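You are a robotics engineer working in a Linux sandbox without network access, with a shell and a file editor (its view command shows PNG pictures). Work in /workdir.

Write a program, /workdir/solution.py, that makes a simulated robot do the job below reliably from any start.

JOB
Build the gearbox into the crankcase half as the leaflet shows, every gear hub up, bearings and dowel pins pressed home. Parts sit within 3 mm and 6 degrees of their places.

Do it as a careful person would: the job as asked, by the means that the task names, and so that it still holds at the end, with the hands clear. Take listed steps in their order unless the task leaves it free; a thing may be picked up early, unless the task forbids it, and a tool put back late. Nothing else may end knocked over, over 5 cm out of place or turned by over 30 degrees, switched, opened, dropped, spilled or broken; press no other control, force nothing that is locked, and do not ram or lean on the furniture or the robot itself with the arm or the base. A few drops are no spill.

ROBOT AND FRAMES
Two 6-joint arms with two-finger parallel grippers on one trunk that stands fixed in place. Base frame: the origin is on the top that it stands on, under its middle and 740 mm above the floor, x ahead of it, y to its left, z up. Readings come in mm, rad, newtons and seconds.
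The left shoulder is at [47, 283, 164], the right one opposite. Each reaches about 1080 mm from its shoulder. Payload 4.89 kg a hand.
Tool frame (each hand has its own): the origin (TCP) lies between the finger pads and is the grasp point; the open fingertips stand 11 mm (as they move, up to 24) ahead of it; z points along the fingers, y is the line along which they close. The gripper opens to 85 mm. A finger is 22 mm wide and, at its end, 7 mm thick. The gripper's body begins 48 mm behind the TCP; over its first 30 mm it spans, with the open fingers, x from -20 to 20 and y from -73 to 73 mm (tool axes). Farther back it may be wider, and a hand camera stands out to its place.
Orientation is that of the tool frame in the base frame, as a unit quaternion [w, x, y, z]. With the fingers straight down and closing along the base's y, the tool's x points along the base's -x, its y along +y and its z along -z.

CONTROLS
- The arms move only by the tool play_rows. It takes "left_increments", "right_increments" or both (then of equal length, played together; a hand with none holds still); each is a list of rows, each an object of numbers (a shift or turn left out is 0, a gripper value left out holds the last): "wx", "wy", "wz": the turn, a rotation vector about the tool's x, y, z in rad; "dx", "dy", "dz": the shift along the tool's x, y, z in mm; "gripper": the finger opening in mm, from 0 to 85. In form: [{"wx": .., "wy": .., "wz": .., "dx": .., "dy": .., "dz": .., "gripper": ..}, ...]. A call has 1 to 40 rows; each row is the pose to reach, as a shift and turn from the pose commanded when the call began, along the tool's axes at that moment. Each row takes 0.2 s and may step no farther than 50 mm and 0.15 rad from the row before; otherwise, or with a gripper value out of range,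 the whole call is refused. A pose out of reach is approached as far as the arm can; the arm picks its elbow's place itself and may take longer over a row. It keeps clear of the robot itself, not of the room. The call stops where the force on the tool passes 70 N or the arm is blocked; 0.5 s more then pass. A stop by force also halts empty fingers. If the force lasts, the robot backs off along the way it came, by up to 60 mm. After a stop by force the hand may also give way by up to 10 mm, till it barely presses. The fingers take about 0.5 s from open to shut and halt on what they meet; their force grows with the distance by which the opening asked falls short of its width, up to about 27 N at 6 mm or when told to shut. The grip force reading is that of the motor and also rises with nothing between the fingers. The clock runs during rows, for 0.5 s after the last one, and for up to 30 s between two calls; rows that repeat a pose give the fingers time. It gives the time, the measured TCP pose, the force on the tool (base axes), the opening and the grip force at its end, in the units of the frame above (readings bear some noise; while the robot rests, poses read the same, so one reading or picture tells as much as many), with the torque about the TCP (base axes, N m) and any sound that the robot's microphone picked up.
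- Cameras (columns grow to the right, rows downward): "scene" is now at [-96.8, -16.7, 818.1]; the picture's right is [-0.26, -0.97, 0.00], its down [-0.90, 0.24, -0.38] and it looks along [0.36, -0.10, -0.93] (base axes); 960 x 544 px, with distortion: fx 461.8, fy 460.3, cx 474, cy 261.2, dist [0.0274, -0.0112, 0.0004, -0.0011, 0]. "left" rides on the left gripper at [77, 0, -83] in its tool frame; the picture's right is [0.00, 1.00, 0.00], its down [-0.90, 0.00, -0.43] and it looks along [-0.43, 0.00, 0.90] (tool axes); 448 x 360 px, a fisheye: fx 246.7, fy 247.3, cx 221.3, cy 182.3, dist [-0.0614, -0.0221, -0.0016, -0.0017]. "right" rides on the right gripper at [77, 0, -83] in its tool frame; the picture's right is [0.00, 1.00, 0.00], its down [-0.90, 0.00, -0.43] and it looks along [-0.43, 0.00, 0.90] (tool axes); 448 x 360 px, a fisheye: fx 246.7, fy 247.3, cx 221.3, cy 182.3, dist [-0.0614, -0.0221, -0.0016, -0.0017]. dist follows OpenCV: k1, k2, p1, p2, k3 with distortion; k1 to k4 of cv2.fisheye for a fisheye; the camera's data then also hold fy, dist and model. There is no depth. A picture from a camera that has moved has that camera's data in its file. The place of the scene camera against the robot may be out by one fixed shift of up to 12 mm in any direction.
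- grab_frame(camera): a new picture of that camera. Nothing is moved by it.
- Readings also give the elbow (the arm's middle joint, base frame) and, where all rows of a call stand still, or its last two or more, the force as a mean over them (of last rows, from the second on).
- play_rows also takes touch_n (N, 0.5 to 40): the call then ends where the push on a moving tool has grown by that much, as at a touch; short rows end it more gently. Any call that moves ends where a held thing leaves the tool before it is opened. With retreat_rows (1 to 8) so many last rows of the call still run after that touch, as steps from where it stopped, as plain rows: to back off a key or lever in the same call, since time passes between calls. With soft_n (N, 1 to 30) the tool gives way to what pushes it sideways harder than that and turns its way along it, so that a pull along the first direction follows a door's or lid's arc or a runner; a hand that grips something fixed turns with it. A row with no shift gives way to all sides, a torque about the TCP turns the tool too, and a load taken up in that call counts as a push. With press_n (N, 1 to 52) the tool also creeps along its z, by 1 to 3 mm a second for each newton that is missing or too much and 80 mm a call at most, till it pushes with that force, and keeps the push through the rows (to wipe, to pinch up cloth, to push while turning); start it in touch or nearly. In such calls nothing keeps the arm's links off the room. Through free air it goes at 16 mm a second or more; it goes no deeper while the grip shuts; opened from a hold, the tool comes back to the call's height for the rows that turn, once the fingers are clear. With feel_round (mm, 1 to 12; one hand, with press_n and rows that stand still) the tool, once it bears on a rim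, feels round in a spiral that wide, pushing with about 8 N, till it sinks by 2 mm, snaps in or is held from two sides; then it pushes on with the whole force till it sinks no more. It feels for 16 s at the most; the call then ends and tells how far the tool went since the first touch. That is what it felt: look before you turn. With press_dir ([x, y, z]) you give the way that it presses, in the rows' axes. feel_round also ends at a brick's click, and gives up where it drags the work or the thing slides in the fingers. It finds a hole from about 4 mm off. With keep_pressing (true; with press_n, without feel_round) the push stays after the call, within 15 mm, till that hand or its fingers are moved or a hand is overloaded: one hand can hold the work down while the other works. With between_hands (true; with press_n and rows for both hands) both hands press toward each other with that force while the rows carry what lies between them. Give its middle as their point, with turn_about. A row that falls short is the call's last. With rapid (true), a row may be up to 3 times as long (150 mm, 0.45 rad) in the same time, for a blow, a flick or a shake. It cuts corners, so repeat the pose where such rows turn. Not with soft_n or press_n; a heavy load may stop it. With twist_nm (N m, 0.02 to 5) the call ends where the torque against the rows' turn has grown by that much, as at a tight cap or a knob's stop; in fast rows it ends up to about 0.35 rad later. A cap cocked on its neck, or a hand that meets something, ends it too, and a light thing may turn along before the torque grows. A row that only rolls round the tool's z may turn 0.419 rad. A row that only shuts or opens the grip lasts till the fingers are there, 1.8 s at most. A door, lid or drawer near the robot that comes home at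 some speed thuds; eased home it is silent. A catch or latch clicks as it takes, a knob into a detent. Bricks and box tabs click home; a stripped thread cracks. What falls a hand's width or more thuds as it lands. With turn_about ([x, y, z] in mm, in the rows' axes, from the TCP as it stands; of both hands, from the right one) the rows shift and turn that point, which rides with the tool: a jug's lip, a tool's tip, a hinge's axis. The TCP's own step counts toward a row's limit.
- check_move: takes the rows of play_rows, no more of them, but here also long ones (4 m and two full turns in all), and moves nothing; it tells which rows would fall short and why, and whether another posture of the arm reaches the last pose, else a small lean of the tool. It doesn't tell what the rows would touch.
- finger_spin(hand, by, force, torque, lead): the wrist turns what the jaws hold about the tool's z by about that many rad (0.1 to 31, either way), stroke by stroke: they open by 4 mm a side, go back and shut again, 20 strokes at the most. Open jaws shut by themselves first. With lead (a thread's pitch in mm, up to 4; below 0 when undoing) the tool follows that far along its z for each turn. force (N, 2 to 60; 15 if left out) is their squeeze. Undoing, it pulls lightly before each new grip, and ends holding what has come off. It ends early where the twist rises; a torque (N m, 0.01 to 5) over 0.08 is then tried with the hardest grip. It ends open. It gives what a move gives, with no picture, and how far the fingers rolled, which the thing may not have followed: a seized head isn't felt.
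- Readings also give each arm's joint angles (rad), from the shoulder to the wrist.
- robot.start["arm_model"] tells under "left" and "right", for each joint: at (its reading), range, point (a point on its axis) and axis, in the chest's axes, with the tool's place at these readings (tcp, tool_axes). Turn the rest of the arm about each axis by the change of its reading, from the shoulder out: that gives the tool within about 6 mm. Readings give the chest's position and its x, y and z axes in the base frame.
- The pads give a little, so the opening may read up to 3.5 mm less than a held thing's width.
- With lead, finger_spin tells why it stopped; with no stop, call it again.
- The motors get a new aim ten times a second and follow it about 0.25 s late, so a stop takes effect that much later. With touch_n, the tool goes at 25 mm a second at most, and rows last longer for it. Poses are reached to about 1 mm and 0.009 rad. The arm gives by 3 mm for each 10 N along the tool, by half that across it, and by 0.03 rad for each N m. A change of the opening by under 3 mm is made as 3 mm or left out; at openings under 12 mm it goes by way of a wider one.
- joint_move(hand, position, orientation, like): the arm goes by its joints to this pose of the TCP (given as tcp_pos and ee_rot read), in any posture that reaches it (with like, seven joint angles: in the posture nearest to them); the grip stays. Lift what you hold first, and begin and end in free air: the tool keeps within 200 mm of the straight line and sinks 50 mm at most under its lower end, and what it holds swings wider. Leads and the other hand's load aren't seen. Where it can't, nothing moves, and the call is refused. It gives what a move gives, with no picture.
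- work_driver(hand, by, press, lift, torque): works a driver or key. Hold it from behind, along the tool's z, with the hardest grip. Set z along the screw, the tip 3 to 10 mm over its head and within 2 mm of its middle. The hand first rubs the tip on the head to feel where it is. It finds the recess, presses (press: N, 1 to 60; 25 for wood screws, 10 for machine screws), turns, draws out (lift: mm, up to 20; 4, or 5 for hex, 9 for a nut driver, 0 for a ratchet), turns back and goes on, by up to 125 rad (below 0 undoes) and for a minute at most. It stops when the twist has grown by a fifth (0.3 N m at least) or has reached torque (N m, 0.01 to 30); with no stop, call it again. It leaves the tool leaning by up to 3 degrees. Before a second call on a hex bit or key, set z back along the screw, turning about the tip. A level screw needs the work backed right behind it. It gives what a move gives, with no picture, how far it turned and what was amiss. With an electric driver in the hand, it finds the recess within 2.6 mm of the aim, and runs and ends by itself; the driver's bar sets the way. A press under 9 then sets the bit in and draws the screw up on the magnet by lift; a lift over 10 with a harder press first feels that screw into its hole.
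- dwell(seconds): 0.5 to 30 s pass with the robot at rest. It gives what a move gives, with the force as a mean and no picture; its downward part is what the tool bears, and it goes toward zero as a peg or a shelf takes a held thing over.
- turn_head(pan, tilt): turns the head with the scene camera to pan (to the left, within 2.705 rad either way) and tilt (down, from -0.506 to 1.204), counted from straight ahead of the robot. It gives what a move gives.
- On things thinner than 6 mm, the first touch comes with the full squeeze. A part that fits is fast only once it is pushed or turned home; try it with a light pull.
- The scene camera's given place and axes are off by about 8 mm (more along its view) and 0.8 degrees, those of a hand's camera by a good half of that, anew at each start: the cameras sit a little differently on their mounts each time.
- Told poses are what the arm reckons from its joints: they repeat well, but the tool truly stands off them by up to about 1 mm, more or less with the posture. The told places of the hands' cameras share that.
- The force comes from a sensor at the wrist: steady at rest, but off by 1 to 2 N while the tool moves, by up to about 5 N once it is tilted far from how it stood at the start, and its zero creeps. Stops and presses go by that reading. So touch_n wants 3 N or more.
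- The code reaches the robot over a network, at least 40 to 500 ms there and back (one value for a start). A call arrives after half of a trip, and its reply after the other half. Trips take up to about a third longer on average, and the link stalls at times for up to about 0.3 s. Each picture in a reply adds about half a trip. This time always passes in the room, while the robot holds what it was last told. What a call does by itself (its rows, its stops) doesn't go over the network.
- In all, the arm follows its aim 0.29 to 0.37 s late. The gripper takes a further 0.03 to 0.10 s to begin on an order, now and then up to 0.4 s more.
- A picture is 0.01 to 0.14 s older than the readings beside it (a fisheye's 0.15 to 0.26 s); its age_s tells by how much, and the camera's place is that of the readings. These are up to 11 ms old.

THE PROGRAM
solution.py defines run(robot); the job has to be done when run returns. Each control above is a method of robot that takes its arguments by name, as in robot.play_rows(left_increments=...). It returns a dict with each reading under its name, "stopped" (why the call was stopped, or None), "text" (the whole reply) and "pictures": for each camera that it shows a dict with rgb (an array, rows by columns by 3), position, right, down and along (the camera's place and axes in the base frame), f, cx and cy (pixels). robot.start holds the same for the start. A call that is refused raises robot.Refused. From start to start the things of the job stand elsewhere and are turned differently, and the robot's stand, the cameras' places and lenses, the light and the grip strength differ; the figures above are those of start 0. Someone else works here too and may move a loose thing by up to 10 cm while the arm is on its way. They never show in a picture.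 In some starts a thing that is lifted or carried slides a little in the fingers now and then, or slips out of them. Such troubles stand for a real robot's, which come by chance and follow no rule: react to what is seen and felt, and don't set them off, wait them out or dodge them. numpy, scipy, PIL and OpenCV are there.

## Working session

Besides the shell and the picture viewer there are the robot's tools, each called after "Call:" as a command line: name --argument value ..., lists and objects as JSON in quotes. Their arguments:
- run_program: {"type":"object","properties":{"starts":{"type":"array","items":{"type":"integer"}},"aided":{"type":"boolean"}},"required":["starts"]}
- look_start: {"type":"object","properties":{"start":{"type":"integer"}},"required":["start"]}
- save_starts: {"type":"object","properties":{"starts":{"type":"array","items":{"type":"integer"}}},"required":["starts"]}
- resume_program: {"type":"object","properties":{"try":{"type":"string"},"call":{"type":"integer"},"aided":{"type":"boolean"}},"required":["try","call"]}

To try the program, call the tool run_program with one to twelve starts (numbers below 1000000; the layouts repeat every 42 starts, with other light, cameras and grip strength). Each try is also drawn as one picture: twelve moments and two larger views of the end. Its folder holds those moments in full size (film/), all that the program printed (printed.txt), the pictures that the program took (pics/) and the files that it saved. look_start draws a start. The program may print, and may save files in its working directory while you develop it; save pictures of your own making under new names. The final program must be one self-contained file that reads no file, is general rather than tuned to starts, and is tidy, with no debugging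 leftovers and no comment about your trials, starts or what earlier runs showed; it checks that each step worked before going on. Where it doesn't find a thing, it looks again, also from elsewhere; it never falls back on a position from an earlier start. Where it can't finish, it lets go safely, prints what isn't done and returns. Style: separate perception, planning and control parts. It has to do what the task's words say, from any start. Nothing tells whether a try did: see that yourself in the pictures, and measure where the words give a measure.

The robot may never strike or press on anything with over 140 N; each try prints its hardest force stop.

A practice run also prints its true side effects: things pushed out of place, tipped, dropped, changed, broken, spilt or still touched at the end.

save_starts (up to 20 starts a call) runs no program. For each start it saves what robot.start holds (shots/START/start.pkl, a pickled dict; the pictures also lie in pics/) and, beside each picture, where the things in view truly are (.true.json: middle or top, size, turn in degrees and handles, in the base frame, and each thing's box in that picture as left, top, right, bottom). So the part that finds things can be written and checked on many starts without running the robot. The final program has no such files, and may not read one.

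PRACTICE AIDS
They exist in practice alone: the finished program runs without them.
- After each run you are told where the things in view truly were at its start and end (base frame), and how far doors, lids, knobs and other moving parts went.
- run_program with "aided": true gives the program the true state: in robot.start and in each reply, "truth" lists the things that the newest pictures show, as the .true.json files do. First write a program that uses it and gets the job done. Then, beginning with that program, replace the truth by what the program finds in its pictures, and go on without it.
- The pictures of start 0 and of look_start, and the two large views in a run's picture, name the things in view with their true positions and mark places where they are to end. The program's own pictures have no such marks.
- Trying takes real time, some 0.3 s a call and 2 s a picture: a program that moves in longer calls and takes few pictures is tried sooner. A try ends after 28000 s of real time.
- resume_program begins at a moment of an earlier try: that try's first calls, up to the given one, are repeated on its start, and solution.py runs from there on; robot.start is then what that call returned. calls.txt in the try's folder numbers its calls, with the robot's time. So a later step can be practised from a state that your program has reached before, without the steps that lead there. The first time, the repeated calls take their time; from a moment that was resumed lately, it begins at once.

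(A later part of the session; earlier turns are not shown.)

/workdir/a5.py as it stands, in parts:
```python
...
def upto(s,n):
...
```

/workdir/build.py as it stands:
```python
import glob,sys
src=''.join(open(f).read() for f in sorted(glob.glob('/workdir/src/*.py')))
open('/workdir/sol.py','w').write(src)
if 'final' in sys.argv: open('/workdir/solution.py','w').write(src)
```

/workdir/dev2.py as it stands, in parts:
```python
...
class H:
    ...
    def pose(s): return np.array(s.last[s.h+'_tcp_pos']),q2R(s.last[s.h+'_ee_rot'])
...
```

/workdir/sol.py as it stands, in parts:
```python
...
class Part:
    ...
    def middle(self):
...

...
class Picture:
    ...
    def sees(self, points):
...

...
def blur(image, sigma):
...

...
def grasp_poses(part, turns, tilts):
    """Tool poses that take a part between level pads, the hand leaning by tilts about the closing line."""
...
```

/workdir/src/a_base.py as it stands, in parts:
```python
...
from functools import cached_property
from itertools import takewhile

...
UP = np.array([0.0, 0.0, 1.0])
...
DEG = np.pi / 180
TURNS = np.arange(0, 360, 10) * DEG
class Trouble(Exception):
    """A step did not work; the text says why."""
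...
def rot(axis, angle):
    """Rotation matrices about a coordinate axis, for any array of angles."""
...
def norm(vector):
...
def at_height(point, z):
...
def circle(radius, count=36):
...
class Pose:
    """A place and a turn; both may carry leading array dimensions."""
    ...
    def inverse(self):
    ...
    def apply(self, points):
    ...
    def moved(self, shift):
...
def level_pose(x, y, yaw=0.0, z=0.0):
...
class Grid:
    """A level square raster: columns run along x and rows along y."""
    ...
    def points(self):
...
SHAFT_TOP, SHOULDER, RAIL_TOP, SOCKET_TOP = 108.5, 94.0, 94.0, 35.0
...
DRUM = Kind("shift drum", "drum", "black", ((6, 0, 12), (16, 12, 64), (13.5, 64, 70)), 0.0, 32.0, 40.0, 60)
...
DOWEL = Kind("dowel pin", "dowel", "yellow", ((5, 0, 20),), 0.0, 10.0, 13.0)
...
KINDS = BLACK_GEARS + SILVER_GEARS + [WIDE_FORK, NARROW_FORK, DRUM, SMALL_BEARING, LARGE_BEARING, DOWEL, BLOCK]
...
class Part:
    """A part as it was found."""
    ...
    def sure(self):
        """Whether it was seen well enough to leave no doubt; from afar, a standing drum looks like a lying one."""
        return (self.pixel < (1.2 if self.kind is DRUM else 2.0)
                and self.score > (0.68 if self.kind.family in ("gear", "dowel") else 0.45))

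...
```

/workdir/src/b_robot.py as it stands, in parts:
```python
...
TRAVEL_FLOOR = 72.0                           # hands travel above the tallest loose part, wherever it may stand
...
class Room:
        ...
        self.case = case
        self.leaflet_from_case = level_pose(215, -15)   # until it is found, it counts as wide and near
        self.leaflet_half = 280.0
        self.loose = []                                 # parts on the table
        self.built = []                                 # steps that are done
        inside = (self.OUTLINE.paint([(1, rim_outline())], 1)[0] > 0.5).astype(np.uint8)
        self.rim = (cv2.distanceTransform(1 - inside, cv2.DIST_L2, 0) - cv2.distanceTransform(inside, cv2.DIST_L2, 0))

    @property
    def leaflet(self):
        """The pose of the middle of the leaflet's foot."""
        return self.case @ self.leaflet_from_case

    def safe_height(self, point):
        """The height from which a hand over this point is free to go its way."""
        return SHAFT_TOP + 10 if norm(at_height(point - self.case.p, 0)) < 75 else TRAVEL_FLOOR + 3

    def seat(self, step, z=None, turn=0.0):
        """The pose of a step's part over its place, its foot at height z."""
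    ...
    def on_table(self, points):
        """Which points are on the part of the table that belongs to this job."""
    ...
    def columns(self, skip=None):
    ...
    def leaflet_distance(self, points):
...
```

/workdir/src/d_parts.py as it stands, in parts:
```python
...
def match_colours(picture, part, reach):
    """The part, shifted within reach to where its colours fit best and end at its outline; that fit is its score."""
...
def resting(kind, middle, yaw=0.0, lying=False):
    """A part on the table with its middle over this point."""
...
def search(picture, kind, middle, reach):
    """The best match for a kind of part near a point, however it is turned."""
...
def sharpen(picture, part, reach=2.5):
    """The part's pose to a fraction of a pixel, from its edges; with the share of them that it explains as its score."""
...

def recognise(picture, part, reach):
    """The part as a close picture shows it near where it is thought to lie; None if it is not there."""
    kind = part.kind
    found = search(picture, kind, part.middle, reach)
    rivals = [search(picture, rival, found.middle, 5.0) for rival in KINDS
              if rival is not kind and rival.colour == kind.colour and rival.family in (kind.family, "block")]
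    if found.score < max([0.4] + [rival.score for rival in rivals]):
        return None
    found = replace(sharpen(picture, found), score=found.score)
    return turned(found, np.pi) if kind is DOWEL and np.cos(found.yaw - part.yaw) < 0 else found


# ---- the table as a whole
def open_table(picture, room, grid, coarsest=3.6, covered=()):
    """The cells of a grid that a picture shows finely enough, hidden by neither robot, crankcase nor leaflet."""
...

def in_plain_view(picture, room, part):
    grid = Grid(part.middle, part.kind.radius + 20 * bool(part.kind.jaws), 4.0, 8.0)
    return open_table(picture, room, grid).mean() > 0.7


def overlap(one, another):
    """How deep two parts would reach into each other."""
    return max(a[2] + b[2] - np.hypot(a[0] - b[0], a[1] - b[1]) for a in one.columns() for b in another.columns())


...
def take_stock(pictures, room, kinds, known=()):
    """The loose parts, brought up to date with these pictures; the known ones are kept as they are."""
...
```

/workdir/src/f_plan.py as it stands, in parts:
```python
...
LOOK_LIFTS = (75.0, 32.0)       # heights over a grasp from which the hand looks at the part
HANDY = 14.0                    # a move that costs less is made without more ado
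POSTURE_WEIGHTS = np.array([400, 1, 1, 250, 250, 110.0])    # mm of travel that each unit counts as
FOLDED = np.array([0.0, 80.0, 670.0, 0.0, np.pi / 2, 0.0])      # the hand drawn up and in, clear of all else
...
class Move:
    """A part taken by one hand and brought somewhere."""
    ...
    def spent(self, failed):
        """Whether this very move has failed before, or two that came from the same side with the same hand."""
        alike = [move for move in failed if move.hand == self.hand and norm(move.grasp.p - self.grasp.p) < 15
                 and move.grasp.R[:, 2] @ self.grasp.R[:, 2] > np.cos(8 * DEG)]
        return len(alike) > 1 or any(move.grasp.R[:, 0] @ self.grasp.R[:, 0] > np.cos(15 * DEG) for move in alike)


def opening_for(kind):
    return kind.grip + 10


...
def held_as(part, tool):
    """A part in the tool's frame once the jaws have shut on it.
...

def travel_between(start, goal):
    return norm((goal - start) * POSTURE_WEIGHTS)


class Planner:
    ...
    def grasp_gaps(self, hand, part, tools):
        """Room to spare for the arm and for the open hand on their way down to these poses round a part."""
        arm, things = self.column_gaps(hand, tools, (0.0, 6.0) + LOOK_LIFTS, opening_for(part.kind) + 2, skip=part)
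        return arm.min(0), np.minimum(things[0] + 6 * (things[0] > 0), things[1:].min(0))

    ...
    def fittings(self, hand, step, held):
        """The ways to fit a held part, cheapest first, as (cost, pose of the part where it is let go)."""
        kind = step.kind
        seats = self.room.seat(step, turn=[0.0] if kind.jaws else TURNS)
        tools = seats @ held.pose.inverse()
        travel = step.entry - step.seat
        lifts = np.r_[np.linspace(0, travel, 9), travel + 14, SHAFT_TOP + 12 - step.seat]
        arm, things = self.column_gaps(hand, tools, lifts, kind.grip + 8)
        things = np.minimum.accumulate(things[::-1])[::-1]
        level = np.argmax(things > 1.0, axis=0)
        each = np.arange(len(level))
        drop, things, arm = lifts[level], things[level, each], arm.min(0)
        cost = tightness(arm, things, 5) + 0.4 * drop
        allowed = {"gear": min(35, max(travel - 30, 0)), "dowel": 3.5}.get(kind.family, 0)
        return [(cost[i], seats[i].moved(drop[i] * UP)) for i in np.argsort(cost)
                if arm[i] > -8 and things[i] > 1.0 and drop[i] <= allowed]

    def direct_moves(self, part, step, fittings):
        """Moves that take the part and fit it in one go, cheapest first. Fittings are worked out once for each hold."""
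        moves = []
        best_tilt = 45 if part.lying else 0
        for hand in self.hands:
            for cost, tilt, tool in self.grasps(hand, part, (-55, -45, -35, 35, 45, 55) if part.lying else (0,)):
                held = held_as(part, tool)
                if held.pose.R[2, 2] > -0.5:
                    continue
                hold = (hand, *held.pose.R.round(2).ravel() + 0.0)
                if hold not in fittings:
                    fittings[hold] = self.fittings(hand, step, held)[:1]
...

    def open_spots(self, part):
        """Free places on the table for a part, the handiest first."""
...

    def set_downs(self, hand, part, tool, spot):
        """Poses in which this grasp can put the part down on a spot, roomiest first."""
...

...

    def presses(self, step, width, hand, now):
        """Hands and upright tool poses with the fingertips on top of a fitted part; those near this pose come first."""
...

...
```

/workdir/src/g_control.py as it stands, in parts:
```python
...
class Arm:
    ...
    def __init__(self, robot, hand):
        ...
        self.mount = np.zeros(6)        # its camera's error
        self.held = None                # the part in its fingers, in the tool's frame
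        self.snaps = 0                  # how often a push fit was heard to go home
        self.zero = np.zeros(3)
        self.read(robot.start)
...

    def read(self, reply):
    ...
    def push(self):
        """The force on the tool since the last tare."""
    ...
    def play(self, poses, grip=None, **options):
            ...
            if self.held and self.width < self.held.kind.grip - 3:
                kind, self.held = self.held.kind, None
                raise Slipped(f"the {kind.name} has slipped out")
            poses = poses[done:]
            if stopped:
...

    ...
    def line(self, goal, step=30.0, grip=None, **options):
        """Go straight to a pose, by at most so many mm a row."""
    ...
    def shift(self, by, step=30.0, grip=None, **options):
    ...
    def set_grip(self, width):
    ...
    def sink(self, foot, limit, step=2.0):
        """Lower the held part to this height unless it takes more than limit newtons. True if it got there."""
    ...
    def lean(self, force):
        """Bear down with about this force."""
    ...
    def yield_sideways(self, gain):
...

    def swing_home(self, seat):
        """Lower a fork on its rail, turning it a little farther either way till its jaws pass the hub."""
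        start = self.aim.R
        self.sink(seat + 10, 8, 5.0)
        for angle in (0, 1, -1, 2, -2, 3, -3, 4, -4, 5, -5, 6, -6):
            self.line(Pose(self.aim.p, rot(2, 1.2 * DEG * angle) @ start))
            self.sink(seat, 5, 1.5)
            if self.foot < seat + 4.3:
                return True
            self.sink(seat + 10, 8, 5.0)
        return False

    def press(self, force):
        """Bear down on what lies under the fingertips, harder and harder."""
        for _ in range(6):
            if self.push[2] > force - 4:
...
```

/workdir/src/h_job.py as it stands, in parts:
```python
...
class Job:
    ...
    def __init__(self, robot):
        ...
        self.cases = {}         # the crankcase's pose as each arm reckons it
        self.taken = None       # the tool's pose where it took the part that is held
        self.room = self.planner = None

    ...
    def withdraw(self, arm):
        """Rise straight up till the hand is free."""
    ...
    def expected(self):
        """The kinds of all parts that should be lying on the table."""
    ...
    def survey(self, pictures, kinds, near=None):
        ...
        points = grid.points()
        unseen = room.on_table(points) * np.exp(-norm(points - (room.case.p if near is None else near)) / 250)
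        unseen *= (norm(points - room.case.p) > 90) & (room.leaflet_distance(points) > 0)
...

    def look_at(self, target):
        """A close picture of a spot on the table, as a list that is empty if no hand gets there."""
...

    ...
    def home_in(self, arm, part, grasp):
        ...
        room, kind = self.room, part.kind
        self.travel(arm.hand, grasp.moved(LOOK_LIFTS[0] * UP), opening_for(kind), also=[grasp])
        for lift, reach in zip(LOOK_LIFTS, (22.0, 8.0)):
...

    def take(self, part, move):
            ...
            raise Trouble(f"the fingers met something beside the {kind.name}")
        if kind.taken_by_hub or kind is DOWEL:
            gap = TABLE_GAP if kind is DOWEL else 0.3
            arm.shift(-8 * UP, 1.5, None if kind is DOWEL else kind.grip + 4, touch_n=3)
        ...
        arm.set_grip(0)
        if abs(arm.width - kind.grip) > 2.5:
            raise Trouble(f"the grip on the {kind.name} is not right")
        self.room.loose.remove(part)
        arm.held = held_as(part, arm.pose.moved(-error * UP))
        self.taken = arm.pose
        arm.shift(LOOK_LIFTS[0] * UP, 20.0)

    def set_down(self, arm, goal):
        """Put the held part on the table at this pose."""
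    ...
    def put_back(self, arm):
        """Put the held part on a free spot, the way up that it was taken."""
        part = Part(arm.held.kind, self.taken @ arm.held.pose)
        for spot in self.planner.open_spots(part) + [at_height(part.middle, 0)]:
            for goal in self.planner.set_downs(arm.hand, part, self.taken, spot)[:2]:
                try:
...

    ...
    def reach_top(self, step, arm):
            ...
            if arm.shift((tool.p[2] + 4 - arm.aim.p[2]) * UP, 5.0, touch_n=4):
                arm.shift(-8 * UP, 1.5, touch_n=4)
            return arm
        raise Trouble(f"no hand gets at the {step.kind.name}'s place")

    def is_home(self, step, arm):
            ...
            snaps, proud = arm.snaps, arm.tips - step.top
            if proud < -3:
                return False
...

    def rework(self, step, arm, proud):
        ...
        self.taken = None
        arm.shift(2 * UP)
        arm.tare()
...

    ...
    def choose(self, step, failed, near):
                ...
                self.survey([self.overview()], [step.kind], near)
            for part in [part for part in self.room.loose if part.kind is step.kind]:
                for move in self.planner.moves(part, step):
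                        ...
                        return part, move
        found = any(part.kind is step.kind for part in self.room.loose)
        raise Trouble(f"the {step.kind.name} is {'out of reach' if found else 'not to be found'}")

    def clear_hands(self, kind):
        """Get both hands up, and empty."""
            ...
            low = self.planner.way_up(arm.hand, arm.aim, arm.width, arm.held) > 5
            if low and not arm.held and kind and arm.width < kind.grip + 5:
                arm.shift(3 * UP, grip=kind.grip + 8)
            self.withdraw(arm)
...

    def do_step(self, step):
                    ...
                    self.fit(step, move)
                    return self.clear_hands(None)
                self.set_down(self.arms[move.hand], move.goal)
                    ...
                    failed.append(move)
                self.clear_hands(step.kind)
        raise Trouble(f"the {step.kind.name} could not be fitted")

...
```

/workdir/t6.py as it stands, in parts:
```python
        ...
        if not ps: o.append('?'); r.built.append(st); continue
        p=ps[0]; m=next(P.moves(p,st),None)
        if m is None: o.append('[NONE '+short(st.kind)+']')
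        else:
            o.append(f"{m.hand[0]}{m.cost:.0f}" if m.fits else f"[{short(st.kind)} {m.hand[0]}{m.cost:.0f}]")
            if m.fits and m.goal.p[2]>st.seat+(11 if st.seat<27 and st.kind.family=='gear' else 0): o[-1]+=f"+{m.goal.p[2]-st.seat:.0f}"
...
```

```bash
cd /workdir && python - <<'EOF'
def edit(f,*pairs):
    s=open(f).read()
    for a,b in pairs:
        if isinstance(a,tuple): a=s[s.index(a[0]):s.index(a[1],s.index(a[0]))]
        assert s.count(a)==1,(f,a,s.count(a))
        s=s.replace(a,b)
    open(f,'w').write(s)
import inspect
open('ed.py','w').write('''def edit(f,*pairs):
    f='/workdir/src/'+f; s=open(f).read()
    for a,b in pairs:
        if isinstance(a,tuple): a=s[s.index(a[0]):s.index(a[1],s.index(a[0]))]
        assert s.count(a)==1,(f,a,s.count(a))
        s=s.replace(a,b)
    open(f,'w').write(s)
''')
EOF
python - <<'EOF'
import sys; sys.path.insert(0,'/workdir')
from ed import edit
edit('a_base.py',(('''        """Whether it was seen well enough''','''    @property
    def yaw(self):
        """Where a fork'''),'''        """Whether it was seen well enough to leave no doubt."""
        least = {"gear": 0.68, "dowel": 0.68, "drum": 0.6}.get(self.kind.family, 0.45)
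        return self.pixel < 2.0 and self.score > least

'''))
edit('b_robot.py',('''        return SHAFT_TOP + 10 if norm(at_height(point - self.case.p, 0)) < 75 else TRAVEL_FLOOR + 3
''','''        x, y, _ = self.case.inverse().apply(point)
        return SHAFT_TOP + 10 if -60 < x < 130 and abs(y) < 65 else TRAVEL_FLOOR + 3
'''))
edit('d_parts.py',
(('def recognise(picture, part, reach):','    found = replace(sharpen(picture, found)'),'''def recognise(picture, part, reach):
    """The part as a close picture shows it near where it is thought to lie; None if it is not there."""
    kind = part.kind
    # A standing dowel looks much like a lying one, so it counts as standing only just where it was stood.
    found = match_colours(picture, part, 5.0) if kind is DOWEL and not part.lying else None
    if found is None or not found.sure:
        found = search(picture, kind, part.middle, reach)
    rivals = [search(picture, rival, found.middle, 5.0) for rival in KINDS
              if rival is not kind and rival.colour == kind.colour and rival.family in (kind.family, "block")]
    if found.score < max([0.48 if kind is DRUM else 0.4] + [rival.score for rival in rivals]):
        return None
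'''),
('if kind is DOWEL and np.cos(found.yaw - part.yaw) < 0 else found','if kind is DOWEL and found.lying and np.cos(found.yaw - part.yaw) < 0 else found'),
(('def in_plain_view(','def overlap('),'''def in_plain_view(picture, room, part):
    """Whether a picture shows both a part's place and its top."""
    grid = Grid(part.middle, part.kind.radius + 20 * bool(part.kind.jaws), 4.0, 8.0)
    tall = [each for each in room.loose if each.kind is DRUM and part.kind is not DRUM]
    top = np.array([circle(radius + 3, 12) + [x, y, z] for x, y, radius, z in part.columns()])
    return picture.sees(top).mean() > 0.8 and open_table(picture, room, grid, covered=tall).mean() > 0.7


'''))
edit('f_plan.py',
('''        alike = [move for move in failed if move.hand == self.hand and norm(move.grasp.p - self.grasp.p) < 15
                 and move.grasp.R[:, 2] @ self.grasp.R[:, 2] > np.cos(8 * DEG)]
''','''        alike = [move for move in failed if move.hand == self.hand and norm(move.grasp.p - self.grasp.p) < 12
                 and move.grasp.R[:, 2] @ self.grasp.R[:, 2] > np.cos(8 * DEG)]
'''),
('''HANDY = 14.0                    # a move that costs less is made without more ado
''','''DETOUR = 9.0                    # the cost of putting a part down and taking it again
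'''),
('"dowel": 3.5}','"dowel": 2.2}'),
(("    def direct_moves(self","    def open_spots("),'''    def standings(self, hand, part, held):
        """A way to stand a lying part up on the table, to be taken again from above, as (cost, pose of the part)."""
        for spot in self.open_spots(part)[:4]:
            for goal in self.set_downs(hand, part, held, level_pose(0, 0), spot):
                return [(DETOUR, goal)]
        return []

    def direct_moves(self, part, step, goals):
        """Moves that fit the part or stand it up, cheapest first. The goals of each hold are kept for further calls."""
        moves = []
        best_tilt = 45 if part.lying else 0
        for hand in self.hands:
            for cost, tilt, tool in self.grasps(hand, part, (-55, -45, -35, 35, 45, 55) if part.lying else (0,)):
                held = held_as(part, tool)
                if held.pose.R[2, 2] > -0.5:
                    continue
                for fits in (True, False)[:1 + part.lying]:
                    hold = (hand, fits, *held.pose.R.round(2).ravel() + 0.0)
                    if hold not in goals:
                        goals[hold] = self.fittings(hand, step, held)[:1] if fits else self.standings(hand, part, held)
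                    moves += [Move(hand, tool, held, goal, cost + more + 0.2 * abs(abs(tilt) / DEG - best_tilt), fits)
                              for more, goal in goals[hold]]
        return sorted(moves, key=lambda move: move.cost)

'''),
(("    def set_downs(self","    def presses(self"),'''    def set_downs(self, hand, part, held, resting, spot):
        """Poses in which a held part can be put on a spot, the same way up as in a resting pose; roomiest first."""
        turned = rot(2, TURNS)
        offset = resting.p - at_height(Part(part.kind, resting).middle, 0)
        goals = Pose(spot + turned @ offset, turned @ resting.R)
        arm, things = self.grasp_gaps(hand, part, goals @ held.pose.inverse())
        return [goals[i] for i in np.argsort(-np.minimum(arm, 40)) if arm[i] > 2 and things[i] > 3]

    def shifting_moves(self, part, step, goals):
        """Moves that bring an awkward part to a spot from where it is handy to fit, cheapest first."""
        skews = (-30, -15, 0, 15, 30) if part.kind is DOWEL else (0,)
        grasps = sorted(((cost + 0.3 * abs(tilt) / DEG, hand, tool) for hand in self.hands
                         for cost, tilt, tool in self.grasps(hand, part, range(-60, 61, 10), skews)),
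                        key=lambda grasp: grasp[0])
        spots, verdicts, offered = self.open_spots(part), {}, []

        def handy(number, goal):
            turn = round(Part(part.kind, goal).yaw / (20 * DEG)) if part.lying or part.kind.jaws else 0
            if (number, turn) not in verdicts:
                pose, part.pose = part.pose, goal
                moves = self.direct_moves(part, step, goals)
                part.pose = pose
                verdicts[number, turn] = bool(moves) and moves[0].cost < least_cost(goals) + DETOUR / 2
            return verdicts[number, turn]

        for cost, hand, tool in grasps:
            held = held_as(part, tool)
            move = Move(hand, tool, held, None, cost + DETOUR, False)
            if len(offered) < 24 and not move.spent(offered):
                offered.append(move)
                move.goal = next((goal for number, spot in enumerate(spots)
                                  for goal in self.set_downs(hand, part, held, tool @ held.pose, spot)
                                  if handy(number, goal)), None)
                if move.goal is not None:
                    yield move

    def moves(self, part, step):
        """All moves worth trying for a step, the best first."""
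        goals = {}
        direct = self.direct_moves(part, step, goals)
        least = least_cost(goals)
        yield from takewhile(lambda move: move.cost < least + DETOUR, direct)
        direct = [move for move in direct if move.cost >= least + DETOUR]
        yield from merge(direct, self.shifting_moves(part, step, goals), key=lambda move: move.cost - least * move.fits)

'''),
('''def travel_between(''','''def least_cost(goals):
    return min((cost for found in goals.values() for cost, _ in found), default=0.0)


def travel_between('''))
edit('a_base.py',('from itertools import takewhile','from heapq import merge\nfrom itertools import takewhile'))
edit('g_control.py',(('    def swing_home(','    def press('),'''    def swing_home(self, seat):
        """Lower a fork on its rail, and sweep its jaws to and fro on the hub till they slip past it."""
        start = self.aim.R
        self.sink(seat + 10, 8, 5.0)
        for angle in np.r_[0:2, 2:-3:-1, -3:5, 5:-7:-1]:
            if norm(self.push[:2]) > 2:
                self.yield_sideways(0.15)
            self.line(Pose(self.aim.p, rot(2, angle * DEG) @ start), 2.0)
            self.sink(seat, 6, 1.5)
            if self.foot < seat + 3:
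                return True
            self.lean(4.0)
        return False

'''))
edit('h_job.py',
('''        self.taken = None       # the tool's pose where it took the part that is held
''','''        self.resting = None     # the pose in which the held part lay on the table
'''),
(('''        unseen = room.on_table''','''    def look_at('''),'''        promise = np.exp(-norm(points - (room.case.p if near is None else near)) / 250)     # of a look at each cell
        promise *= room.on_table(points) & (norm(points - room.case.p) > 90) & (room.leaflet_distance(points) > 0)
        for _ in range(20):
            room.loose = take_stock(pictures, room, self.expected())
            for picture in pictures:
                promise[open_table(picture, room, grid, 1.6)] *= 0.02
            targets = [part.middle for part in room.loose if part.kind in kinds and not part.sure and part.pixel > 1.2
                       and promise.flat[np.argmin(norm(points - part.middle))] > 0]
            if any(kinds.count(kind) > sum(part.kind is kind for part in room.loose) for kind in kinds):
                targets.append(points.reshape(-1, 3)[np.argmax(blur(promise, 3) * (promise > 0))])
            if not targets:
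                return
            promise[norm((points - targets[0])[..., :2]) < 45] = 0
            pictures = self.look_at(at_height(targets[0], 0))

'''),
('''        if kind.taken_by_hub or kind is DOWEL:
''','''        if kind.taken_by_hub or kind is DOWEL and part.lying:
'''),
('''        if abs(arm.width - kind.grip) > 2.5:
            raise Trouble(f"the grip on the {kind.name} is not right")
        self.room.loose.remove(part)
        arm.held = held_as(part, arm.pose.moved(-error * UP))
        self.taken = arm.pose
''','''        self.room.loose.remove(part)
        if abs(arm.width - kind.grip) > 2.5:
            raise Trouble(f"the grip on the {kind.name} is not right")
        arm.held = held_as(part, arm.pose.moved(-error * UP))
        self.resting = arm.pose.moved(-error * UP) @ arm.held.pose
'''),
('''        part = Part(arm.held.kind, self.taken @ arm.held.pose)
''','''        part = Part(arm.held.kind, self.resting)
'''),
('self.planner.set_downs(arm.hand, part, self.taken, spot)','self.planner.set_downs(arm.hand, part, arm.held, self.resting, spot)'),
('        self.taken = None\n        arm.shift(2 * UP)','        arm.shift(2 * UP)'),
('''                arm.shift(-8 * UP, 1.5, touch_n=4)
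            return arm''','''                arm.shift(-11 * UP, 1.5, touch_n=4)
            return arm'''),
('if proud < -3:','if proud < -4.5:'),
(('''            for part in [part for part in self.room.loose if part.kind is step.kind]:''','''        found = any(part.kind'''),'''            choices = []
            for part in [part for part in self.room.loose if part.kind is step.kind]:
                upright = part.lying and sum(move.fits for move in failed) > 1     # a slanted hold has had its chances
                moves = (move for move in self.planner.moves(part, step) if not move.spent(failed))
                choices += [(part, move) for move in islice((move for move in moves if not (upright and move.fits)), 1)]
            if choices:
                return min(choices, key=lambda choice: choice[1].cost)
'''))
edit('a_base.py',('from itertools import takewhile','from itertools import islice, takewhile'))
EOF
sed -i 's/if m is None: o.append/if m is None: o.append/; s/\[{short(st.kind)} {m.hand\[0\]}{m.cost:.0f}\]/[{short(st.kind)} {m.hand[0]}{m.cost:.0f}{"U"*(p.lying and m.goal.R[2,2]>.9)}]/' t6.py; sed -i "s/{\"U\"\*/{'U'*/" t6.py
python build.py; (python t6.py 10 25 34 26 2 4 > o1.txt 2>&1 &) ; timeout 500 python t6.py 3 5 15 18 21 27 40 > o2.txt 2>&1; sleep 10; sort -n o1.txt o2.txt
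```

```text
                                                                                                   ~~~^^~~~~~~~~~~~~~~~~~~~~~~~~~~~~~
                                                                                                   ~~~^^~~~~~~~~~~~~~~~~~~~~~~~~~~~~~
    o.append(f"{m.hand[0]}{m.cost:.0f}" if m.fits else f"[{short(st.kind)} {m.hand[0]}{m.cost:.0f}{'U'*(p.lying and m.goal.R[2,2]>.9)}]")
    o.append(f"{m.hand[0]}{m.cost:.0f}" if m.fits else f"[{short(st.kind)} {m.hand[0]}{m.cost:.0f}{'U'*(p.lying and m.goal.R[2,2]>.9)}]")
  File "/workdir/t6.py", line 19, in <module>
  File "/workdir/t6.py", line 19, in <module>
Traceback (most recent call last):
Traceback (most recent call last):
TypeError: can't multiply sequence by non-int of type 'numpy.bool'
TypeError: can't multiply sequence by non-int of type 'numpy.bool'
```

```bash
cd /workdir && python - <<'EOF'
import sys; sys.path.insert(0,'/workdir')
from ed import edit
edit('f_plan.py',
(("    def shifting_moves(self","        skews ="),'''    def shifting_move(self, part, step, goals, failed):
        """The cheapest move that brings an awkward part to a spot from where it is handy to fit, if there is one."""
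'''),
("spots, verdicts, offered = self.open_spots(part), {}, []","spots, verdicts, tried = self.open_spots(part), {}, list(failed)"),
(("            if len(offered) < 24","    def presses(self"),'''            if len(tried) < 30 and not move.spent(tried):
                tried.append(move)
                for number, spot in enumerate(spots):
                    for goal in self.set_downs(hand, part, held, tool @ held.pose, spot):
                        if handy(number, goal):
                            return replace(move, goal=goal)
        return None

    def best_move(self, part, step, failed):
        """The best move with this part for a step, given those that have failed; None if there is none."""
        goals = {}
        moves = [move for move in self.direct_moves(part, step, goals) if not move.spent(failed)]
        if part.lying and sum(move.fits for move in failed) > 1:       # slanted holds have had their chances
            moves = [move for move in moves if not move.fits] or moves
        if not moves or moves[0].cost > least_cost(goals) + DETOUR:
            shift = self.shifting_move(part, step, goals, failed)
            if shift and (not moves or moves[0].cost > least_cost(goals) + shift.cost):
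                return shift
        return moves[0] if moves else None

'''))
edit('a_base.py',('from heapq import merge\nfrom itertools import islice, takewhile','from itertools import takewhile'))
edit('h_job.py',(('''            choices = []
''','''        found = any(part.kind'''),'''            choices = [(part, self.planner.best_move(part, step, failed))
                       for part in self.room.loose if part.kind is step.kind]
            if any(move for _, move in choices):
                return min(choices, key=lambda choice: choice[1].cost if choice[1] else np.inf)
'''))
s=open('t6.py').read()
s=s.replace("p=ps[0]; m=next(P.moves(p,st),None)","p,m=min(((p,P.best_move(p,st,[])) for p in ps),key=lambda c:c[1].cost if c[1] else 1e9)").replace("'U'*(p.lying","'U'*bool(p.lying")
open('t6.py','w').write(s)
EOF
python build.py; (python t6.py 10 25 34 26 2 4 > o1.txt 2>&1 &) ; timeout 500 python t6.py 3 5 15 18 21 27 40 > o2.txt 2>&1; sleep 10; sort -n o1.txt o2.txt
```

```text
2 [255. 158.] lr l7 l4 [smbl l12] l0 l0 l0 l0 l0 r2 l0 [shdr l15] l0 l0 l3+1 r5 17
3 [305. 207.] lr l7 l4 l0 l0 l0 l0 l0 l4 r0 l0 l0 [smba r13] l0 l3 [dopi r26] 14
4 [305. 208.] lr l7 l4 l0 l0 [wish l28] r0 l0 l0 [XLbl l12] l0 [shdr l12] l0 l0 l3 l5 19
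5 [255. 157.] lr l7 l4 r0 l0 l0 [labl l12] l0 l0 r0 l0 l0 l0 l0 l3+1 r5 15
10 [ 205. -192.] lr r7 [XLsi r15] r4 [lasi r18] r0 r0 [smsi r12] r0 r0 r0 r0 r0 r0 r3 [dopi r9] 8
15 [255. 158.] lr l7 l4 r0 l0 l0 [labl l16] l0 l0 l0 [XSsi l12] l0(~) r0 l0 l3+1 [dopi r36] 22
18 [305. 207.] lr l7 l4 l0 l0 l0 l0 l0 l0 l0 l0 l0 l0 l0 l3 [dopi r9] 14
21 [205. 108.] lr l7 l4 r0 l0 l0 r0 l0 l0 l0 l0 l0 r0 [laba l23] r3 l3 16
25 [ 205. -192.] lr r7 r4 r2 [lasi r15] r0 r0 [smsi r15] r0 r0 r0 r3 r0 r0 r3 [dopi l9U] 11
26 [204. -92.] lr r10 r4 r1 [lasi r12] r0 r0 [smsi r15] r0 r0 r0 r0 r0 r0 l3 r6 15
27 [204. -92.] lr r7 r4 r0 [lasi r12] r0 r0 [smsi r12] r0 [XLbl r15] [XSsi r15] r0 r0 r0 l3 [dopi r9] 12
34 [ 204. -192.] lr r7 r4 r0 [lasi r15] r0 r0 [smsi r12] r4 r0 [XSsi r12] r0 r0 r0 l3 [dopi r12U] 9
40 [205.   8.] lr r7 r4 r0 r0 l0 r0 [smsi r15] r0 l0 r0 r0 r0 r0 l3 r10 12
```

```bash
cd /workdir && cat > a10.py <<'EOF'
from a5 import *
for s,n in ((15,13),(3,13),(4,4),(21,12)):
    r,P=upto(s,n); st=LEAFLET[n]
    for p in [p for p in r.loose if p.kind is st.kind]:
        m=P.best_move(p,st,[]); a,t=P.grasp_gaps(m.hand,p,m.grasp[None])
        print(s,'case',r.case.p,short(p.kind),p.middle,p.pose.p,round(p.yaw/DEG),'dist base',[round(norm(p.middle[:2]-[60,y])) for y in (420,-420)], 'near',[(short(q.kind),round(-overlap(p,q))) for q in r.loose if q is not p and overlap(p,q)>-60],'best',m.hand,round(m.cost),a,t,'tilt',round(np.arccos(-m.grasp.R[2,2])/DEG))
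        for h in HANDS:
            turns=(np.r_[-45:46:15,135:226:15]*DEG if p.lying else TURNS)
            turns,tilts=(a.ravel() for a in np.meshgrid(turns,np.arange(-70,71,10)*DEG))
            tools=grasp_poses(p,p.yaw+turns,tilts); arm,th=P.grasp_gaps(h,p,tools)
            o=np.argsort(-np.minimum(arm,th*3))[:6]
            print('    ',h,[(round(turns[i]/DEG),round(tilts[i]/DEG),round(arm[i]),round(th[i],1)) for i in o])
EOF
python a10.py | sed 's/np.float64//g'
```

```text
15 case [254.9 157.6   0. ] dopi [145. 353.   5.] [137.2 346.7   5. ] 39 dist base [108, 778] near [] best right 36 [1.1] [7.8] tilt 50
     left [(-45, 60, 11, (7.7)), (-45, 50, 5, (7.8)), (-30, 60, 0, (7.7)), (135, -40, -3, (7.8)), (225, 60, -6, (7.7)), (45, -50, -8, (7.8))]
     right [(-45, 50, 14, (7.8)), (-45, 60, 12, (7.7)), (-45, 40, 11, (7.8)), (135, -40, 11, (7.8)), (135, -30, 9, (7.8)), (135, -20, 4, (7.7))]
15 case [254.9 157.6   0. ] dopi [423. 145.   5.] [426.6 135.7   5. ] 111 dist base [455, 672] near [] best left 3 [22.6] [7.8] tilt 45
     left [(165, -40, 25, (7.8)), (150, -40, 25, (7.8)), (-30, -40, 25, (7.8)), (-15, -40, 25, (7.8)), (165, 40, 27, (7.8)), (-45, 40, 26, (7.8))]
     right [(165, -40, 25, (7.8)), (150, -40, 25, (7.8)), (-30, -40, 25, (7.8)), (-15, -40, 25, (7.8)), (165, 40, 52, (7.8)), (150, 40, 52, (7.8))]
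3 case [304.7 207.2   0. ] dopi [131. 332.   5.] [140.7 334.6   5. ] -165 dist base [113, 755] near [] best right 26 [5.4] [7.7] tilt 20
     left [(150, 50, 6, (7.8)), (165, 60, 0, (7.7)), (135, 50, 10, (-0.2)), (135, 40, -6, (7.8)), (150, 60, 4, (-2.3)), (-30, -40, -1, (-3.1))]
     right [(-45, -30, 23, (7.8)), (135, 40, 23, (7.8)), (150, 50, 15, (7.8)), (150, 40, 12, (7.8)), (-45, -20, 11, (7.7)), (-30, -30, 10, (7.8))]
3 case [304.7 207.2   0. ] dopi [419. 324.   5.] [411.5 317.4   5. ] 41 dist base [372, 826] near [('wobl', 59)] best left 3 [15.] [7.8] tilt 45
     left [(195, -40, 25, (7.8)), (210, -40, 25, (7.8)), (225, -40, 25, (7.8)), (0, 40, 29, (7.8)), (45, 40, 52, (7.8)), (30, 40, 52, (7.8))]
     right [(-30, -30, 48, (7.8)), (-45, -30, 48, (7.8)), (135, 30, 64, (7.8)), (150, 30, 69, (7.8)), (165, 30, 69, (7.8)), (135, 40, 23, (7.8))]
4 case [305.  208.1   0. ] wish [221.5 118.    8. ] [245.5 118.4   0. ] -179 dist base [342, 562] near [('dopi', 41)] best left 28 [52.5] [2.2] tilt 30
     left [(30, 40, 32, (4.4)), (210, -40, 30, (4.4)), (200, -40, 30, (4.1)), (20, 40, 48, (4.1)), (30, 50, 12, (5.8)), (10, 50, 24, (3.1))]
     right [(20, 30, 38, (2.2)), (200, -30, 38, (2.2)), (220, -40, 6, (3.0)), (40, 40, 6, (3.0)), (200, -40, 2, (4.1)), (20, 40, 2, (4.1))]
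21 case [204.6 107.8   0. ] laba [300.  39.   6.] [300.  39.   0.] 169 dist base [450, 518] near [('dopi', 42)] best left 23 [30.9] [5.] tilt 40
     left [(160, 40, 31, (5.0)), (0, -40, 9, (1.8)), (180, 40, 12, (1.8)), (170, 40, 19, (1.7)), (170, 30, 63, (0.7)), (350, -30, 32, (0.7))]
     right [(160, 40, 30, (5.0)), (340, -40, 24, (5.0)), (0, -40, 9, (1.8)), (180, 40, 12, (1.8)), (170, 40, 19, (1.7)), (350, -40, 15, (1.7))]
```

```bash
cd /workdir && python - <<'EOF'
import sys; sys.path.insert(0,'/workdir')
from ed import edit
edit('f_plan.py',('''def opening_for(kind):
    return kind.grip + 10
''','''def opening_for(part):
    return part.kind.grip + (18 if part.lying else 10)
'''),('opening_for(part.kind) + 2','opening_for(part) + 2'))
edit('g_control.py',('''        kind, self.held = self.held.kind, None
        self.set_grip(kind.grip + spare)
''','''        self.held = None
        self.set_grip(min(self.width + spare, 85.0))
'''))
edit('h_job.py',('opening_for(kind), also','opening_for(part), also'),
('''        if abs(arm.width - kind.grip) > 2.5:
            raise Trouble(f"the grip''','''        askew = 10.0 if kind is DOWEL and part.lying and move.goal.R[2, 2] < 0.5 else 0.0   # no harm if only shifted
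        if not -2.5 < arm.width - kind.grip < 2.5 + askew:
            raise Trouble(f"the grip'''),
('arm.width < kind.grip + 5:\n                arm.shift(3 * UP, grip=kind.grip + 8)','arm.width < kind.grip + 5:\n                arm.shift(3 * UP, grip=kind.grip + 8)'))
EOF
grep -n "def clear_hands" -A 12 src/h_job.py; python build.py; echo "from devrun import full as run" | sed '1i import sys; sys.path.insert(0,"/workdir")' > solution.py; cat solution.py; (nohup sh -c 'for i in $(seq 1 60); do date; top -bn1 | head -14 | tail -9; sleep 60; done' > mon.txt 2>&1 &)
```

```text
351:    def clear_hands(self, kind):
352-        """Get both hands up, and empty."""
353-        for arm in self.arms.values():
354-            low = self.planner.way_up(arm.hand, arm.aim, arm.width, arm.held) > 5
355-            if low and not arm.held and kind and arm.width < kind.grip + 5:
356-                arm.shift(3 * UP, grip=kind.grip + 8)
357-            self.withdraw(arm)
358-            if arm.held:
359-                self.put_back(arm)
360-
361-    def do_step(self, step):
362-        failed, near = [], None
363-        for _ in range(12):
import sys; sys.path.insert(0,"/workdir")
from devrun import full as run
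```

```bash
cd /workdir && python - <<'EOF'
import sys; sys.path.insert(0,'/workdir')
from ed import edit
edit('h_job.py',
('''2.5 + askew:
''','''2.5 + askew:
            arm.set_grip(min(max(opening_for(part), arm.width + 6), 85.0))
'''),
(('    def clear_hands(self, kind):','            self.withdraw(arm)\n            if arm.held'),'''    def clear_hands(self):
        """Get both hands up, and empty."""
        for arm in self.arms.values():
'''),
('return self.clear_hands(None)','return self.clear_hands()'),('self.clear_hands(step.kind)','self.clear_hands()'),('self.clear_hands(None)','self.clear_hands()'))
EOF
python build.py; python -c "import sol"
```

```text
(no output)
```

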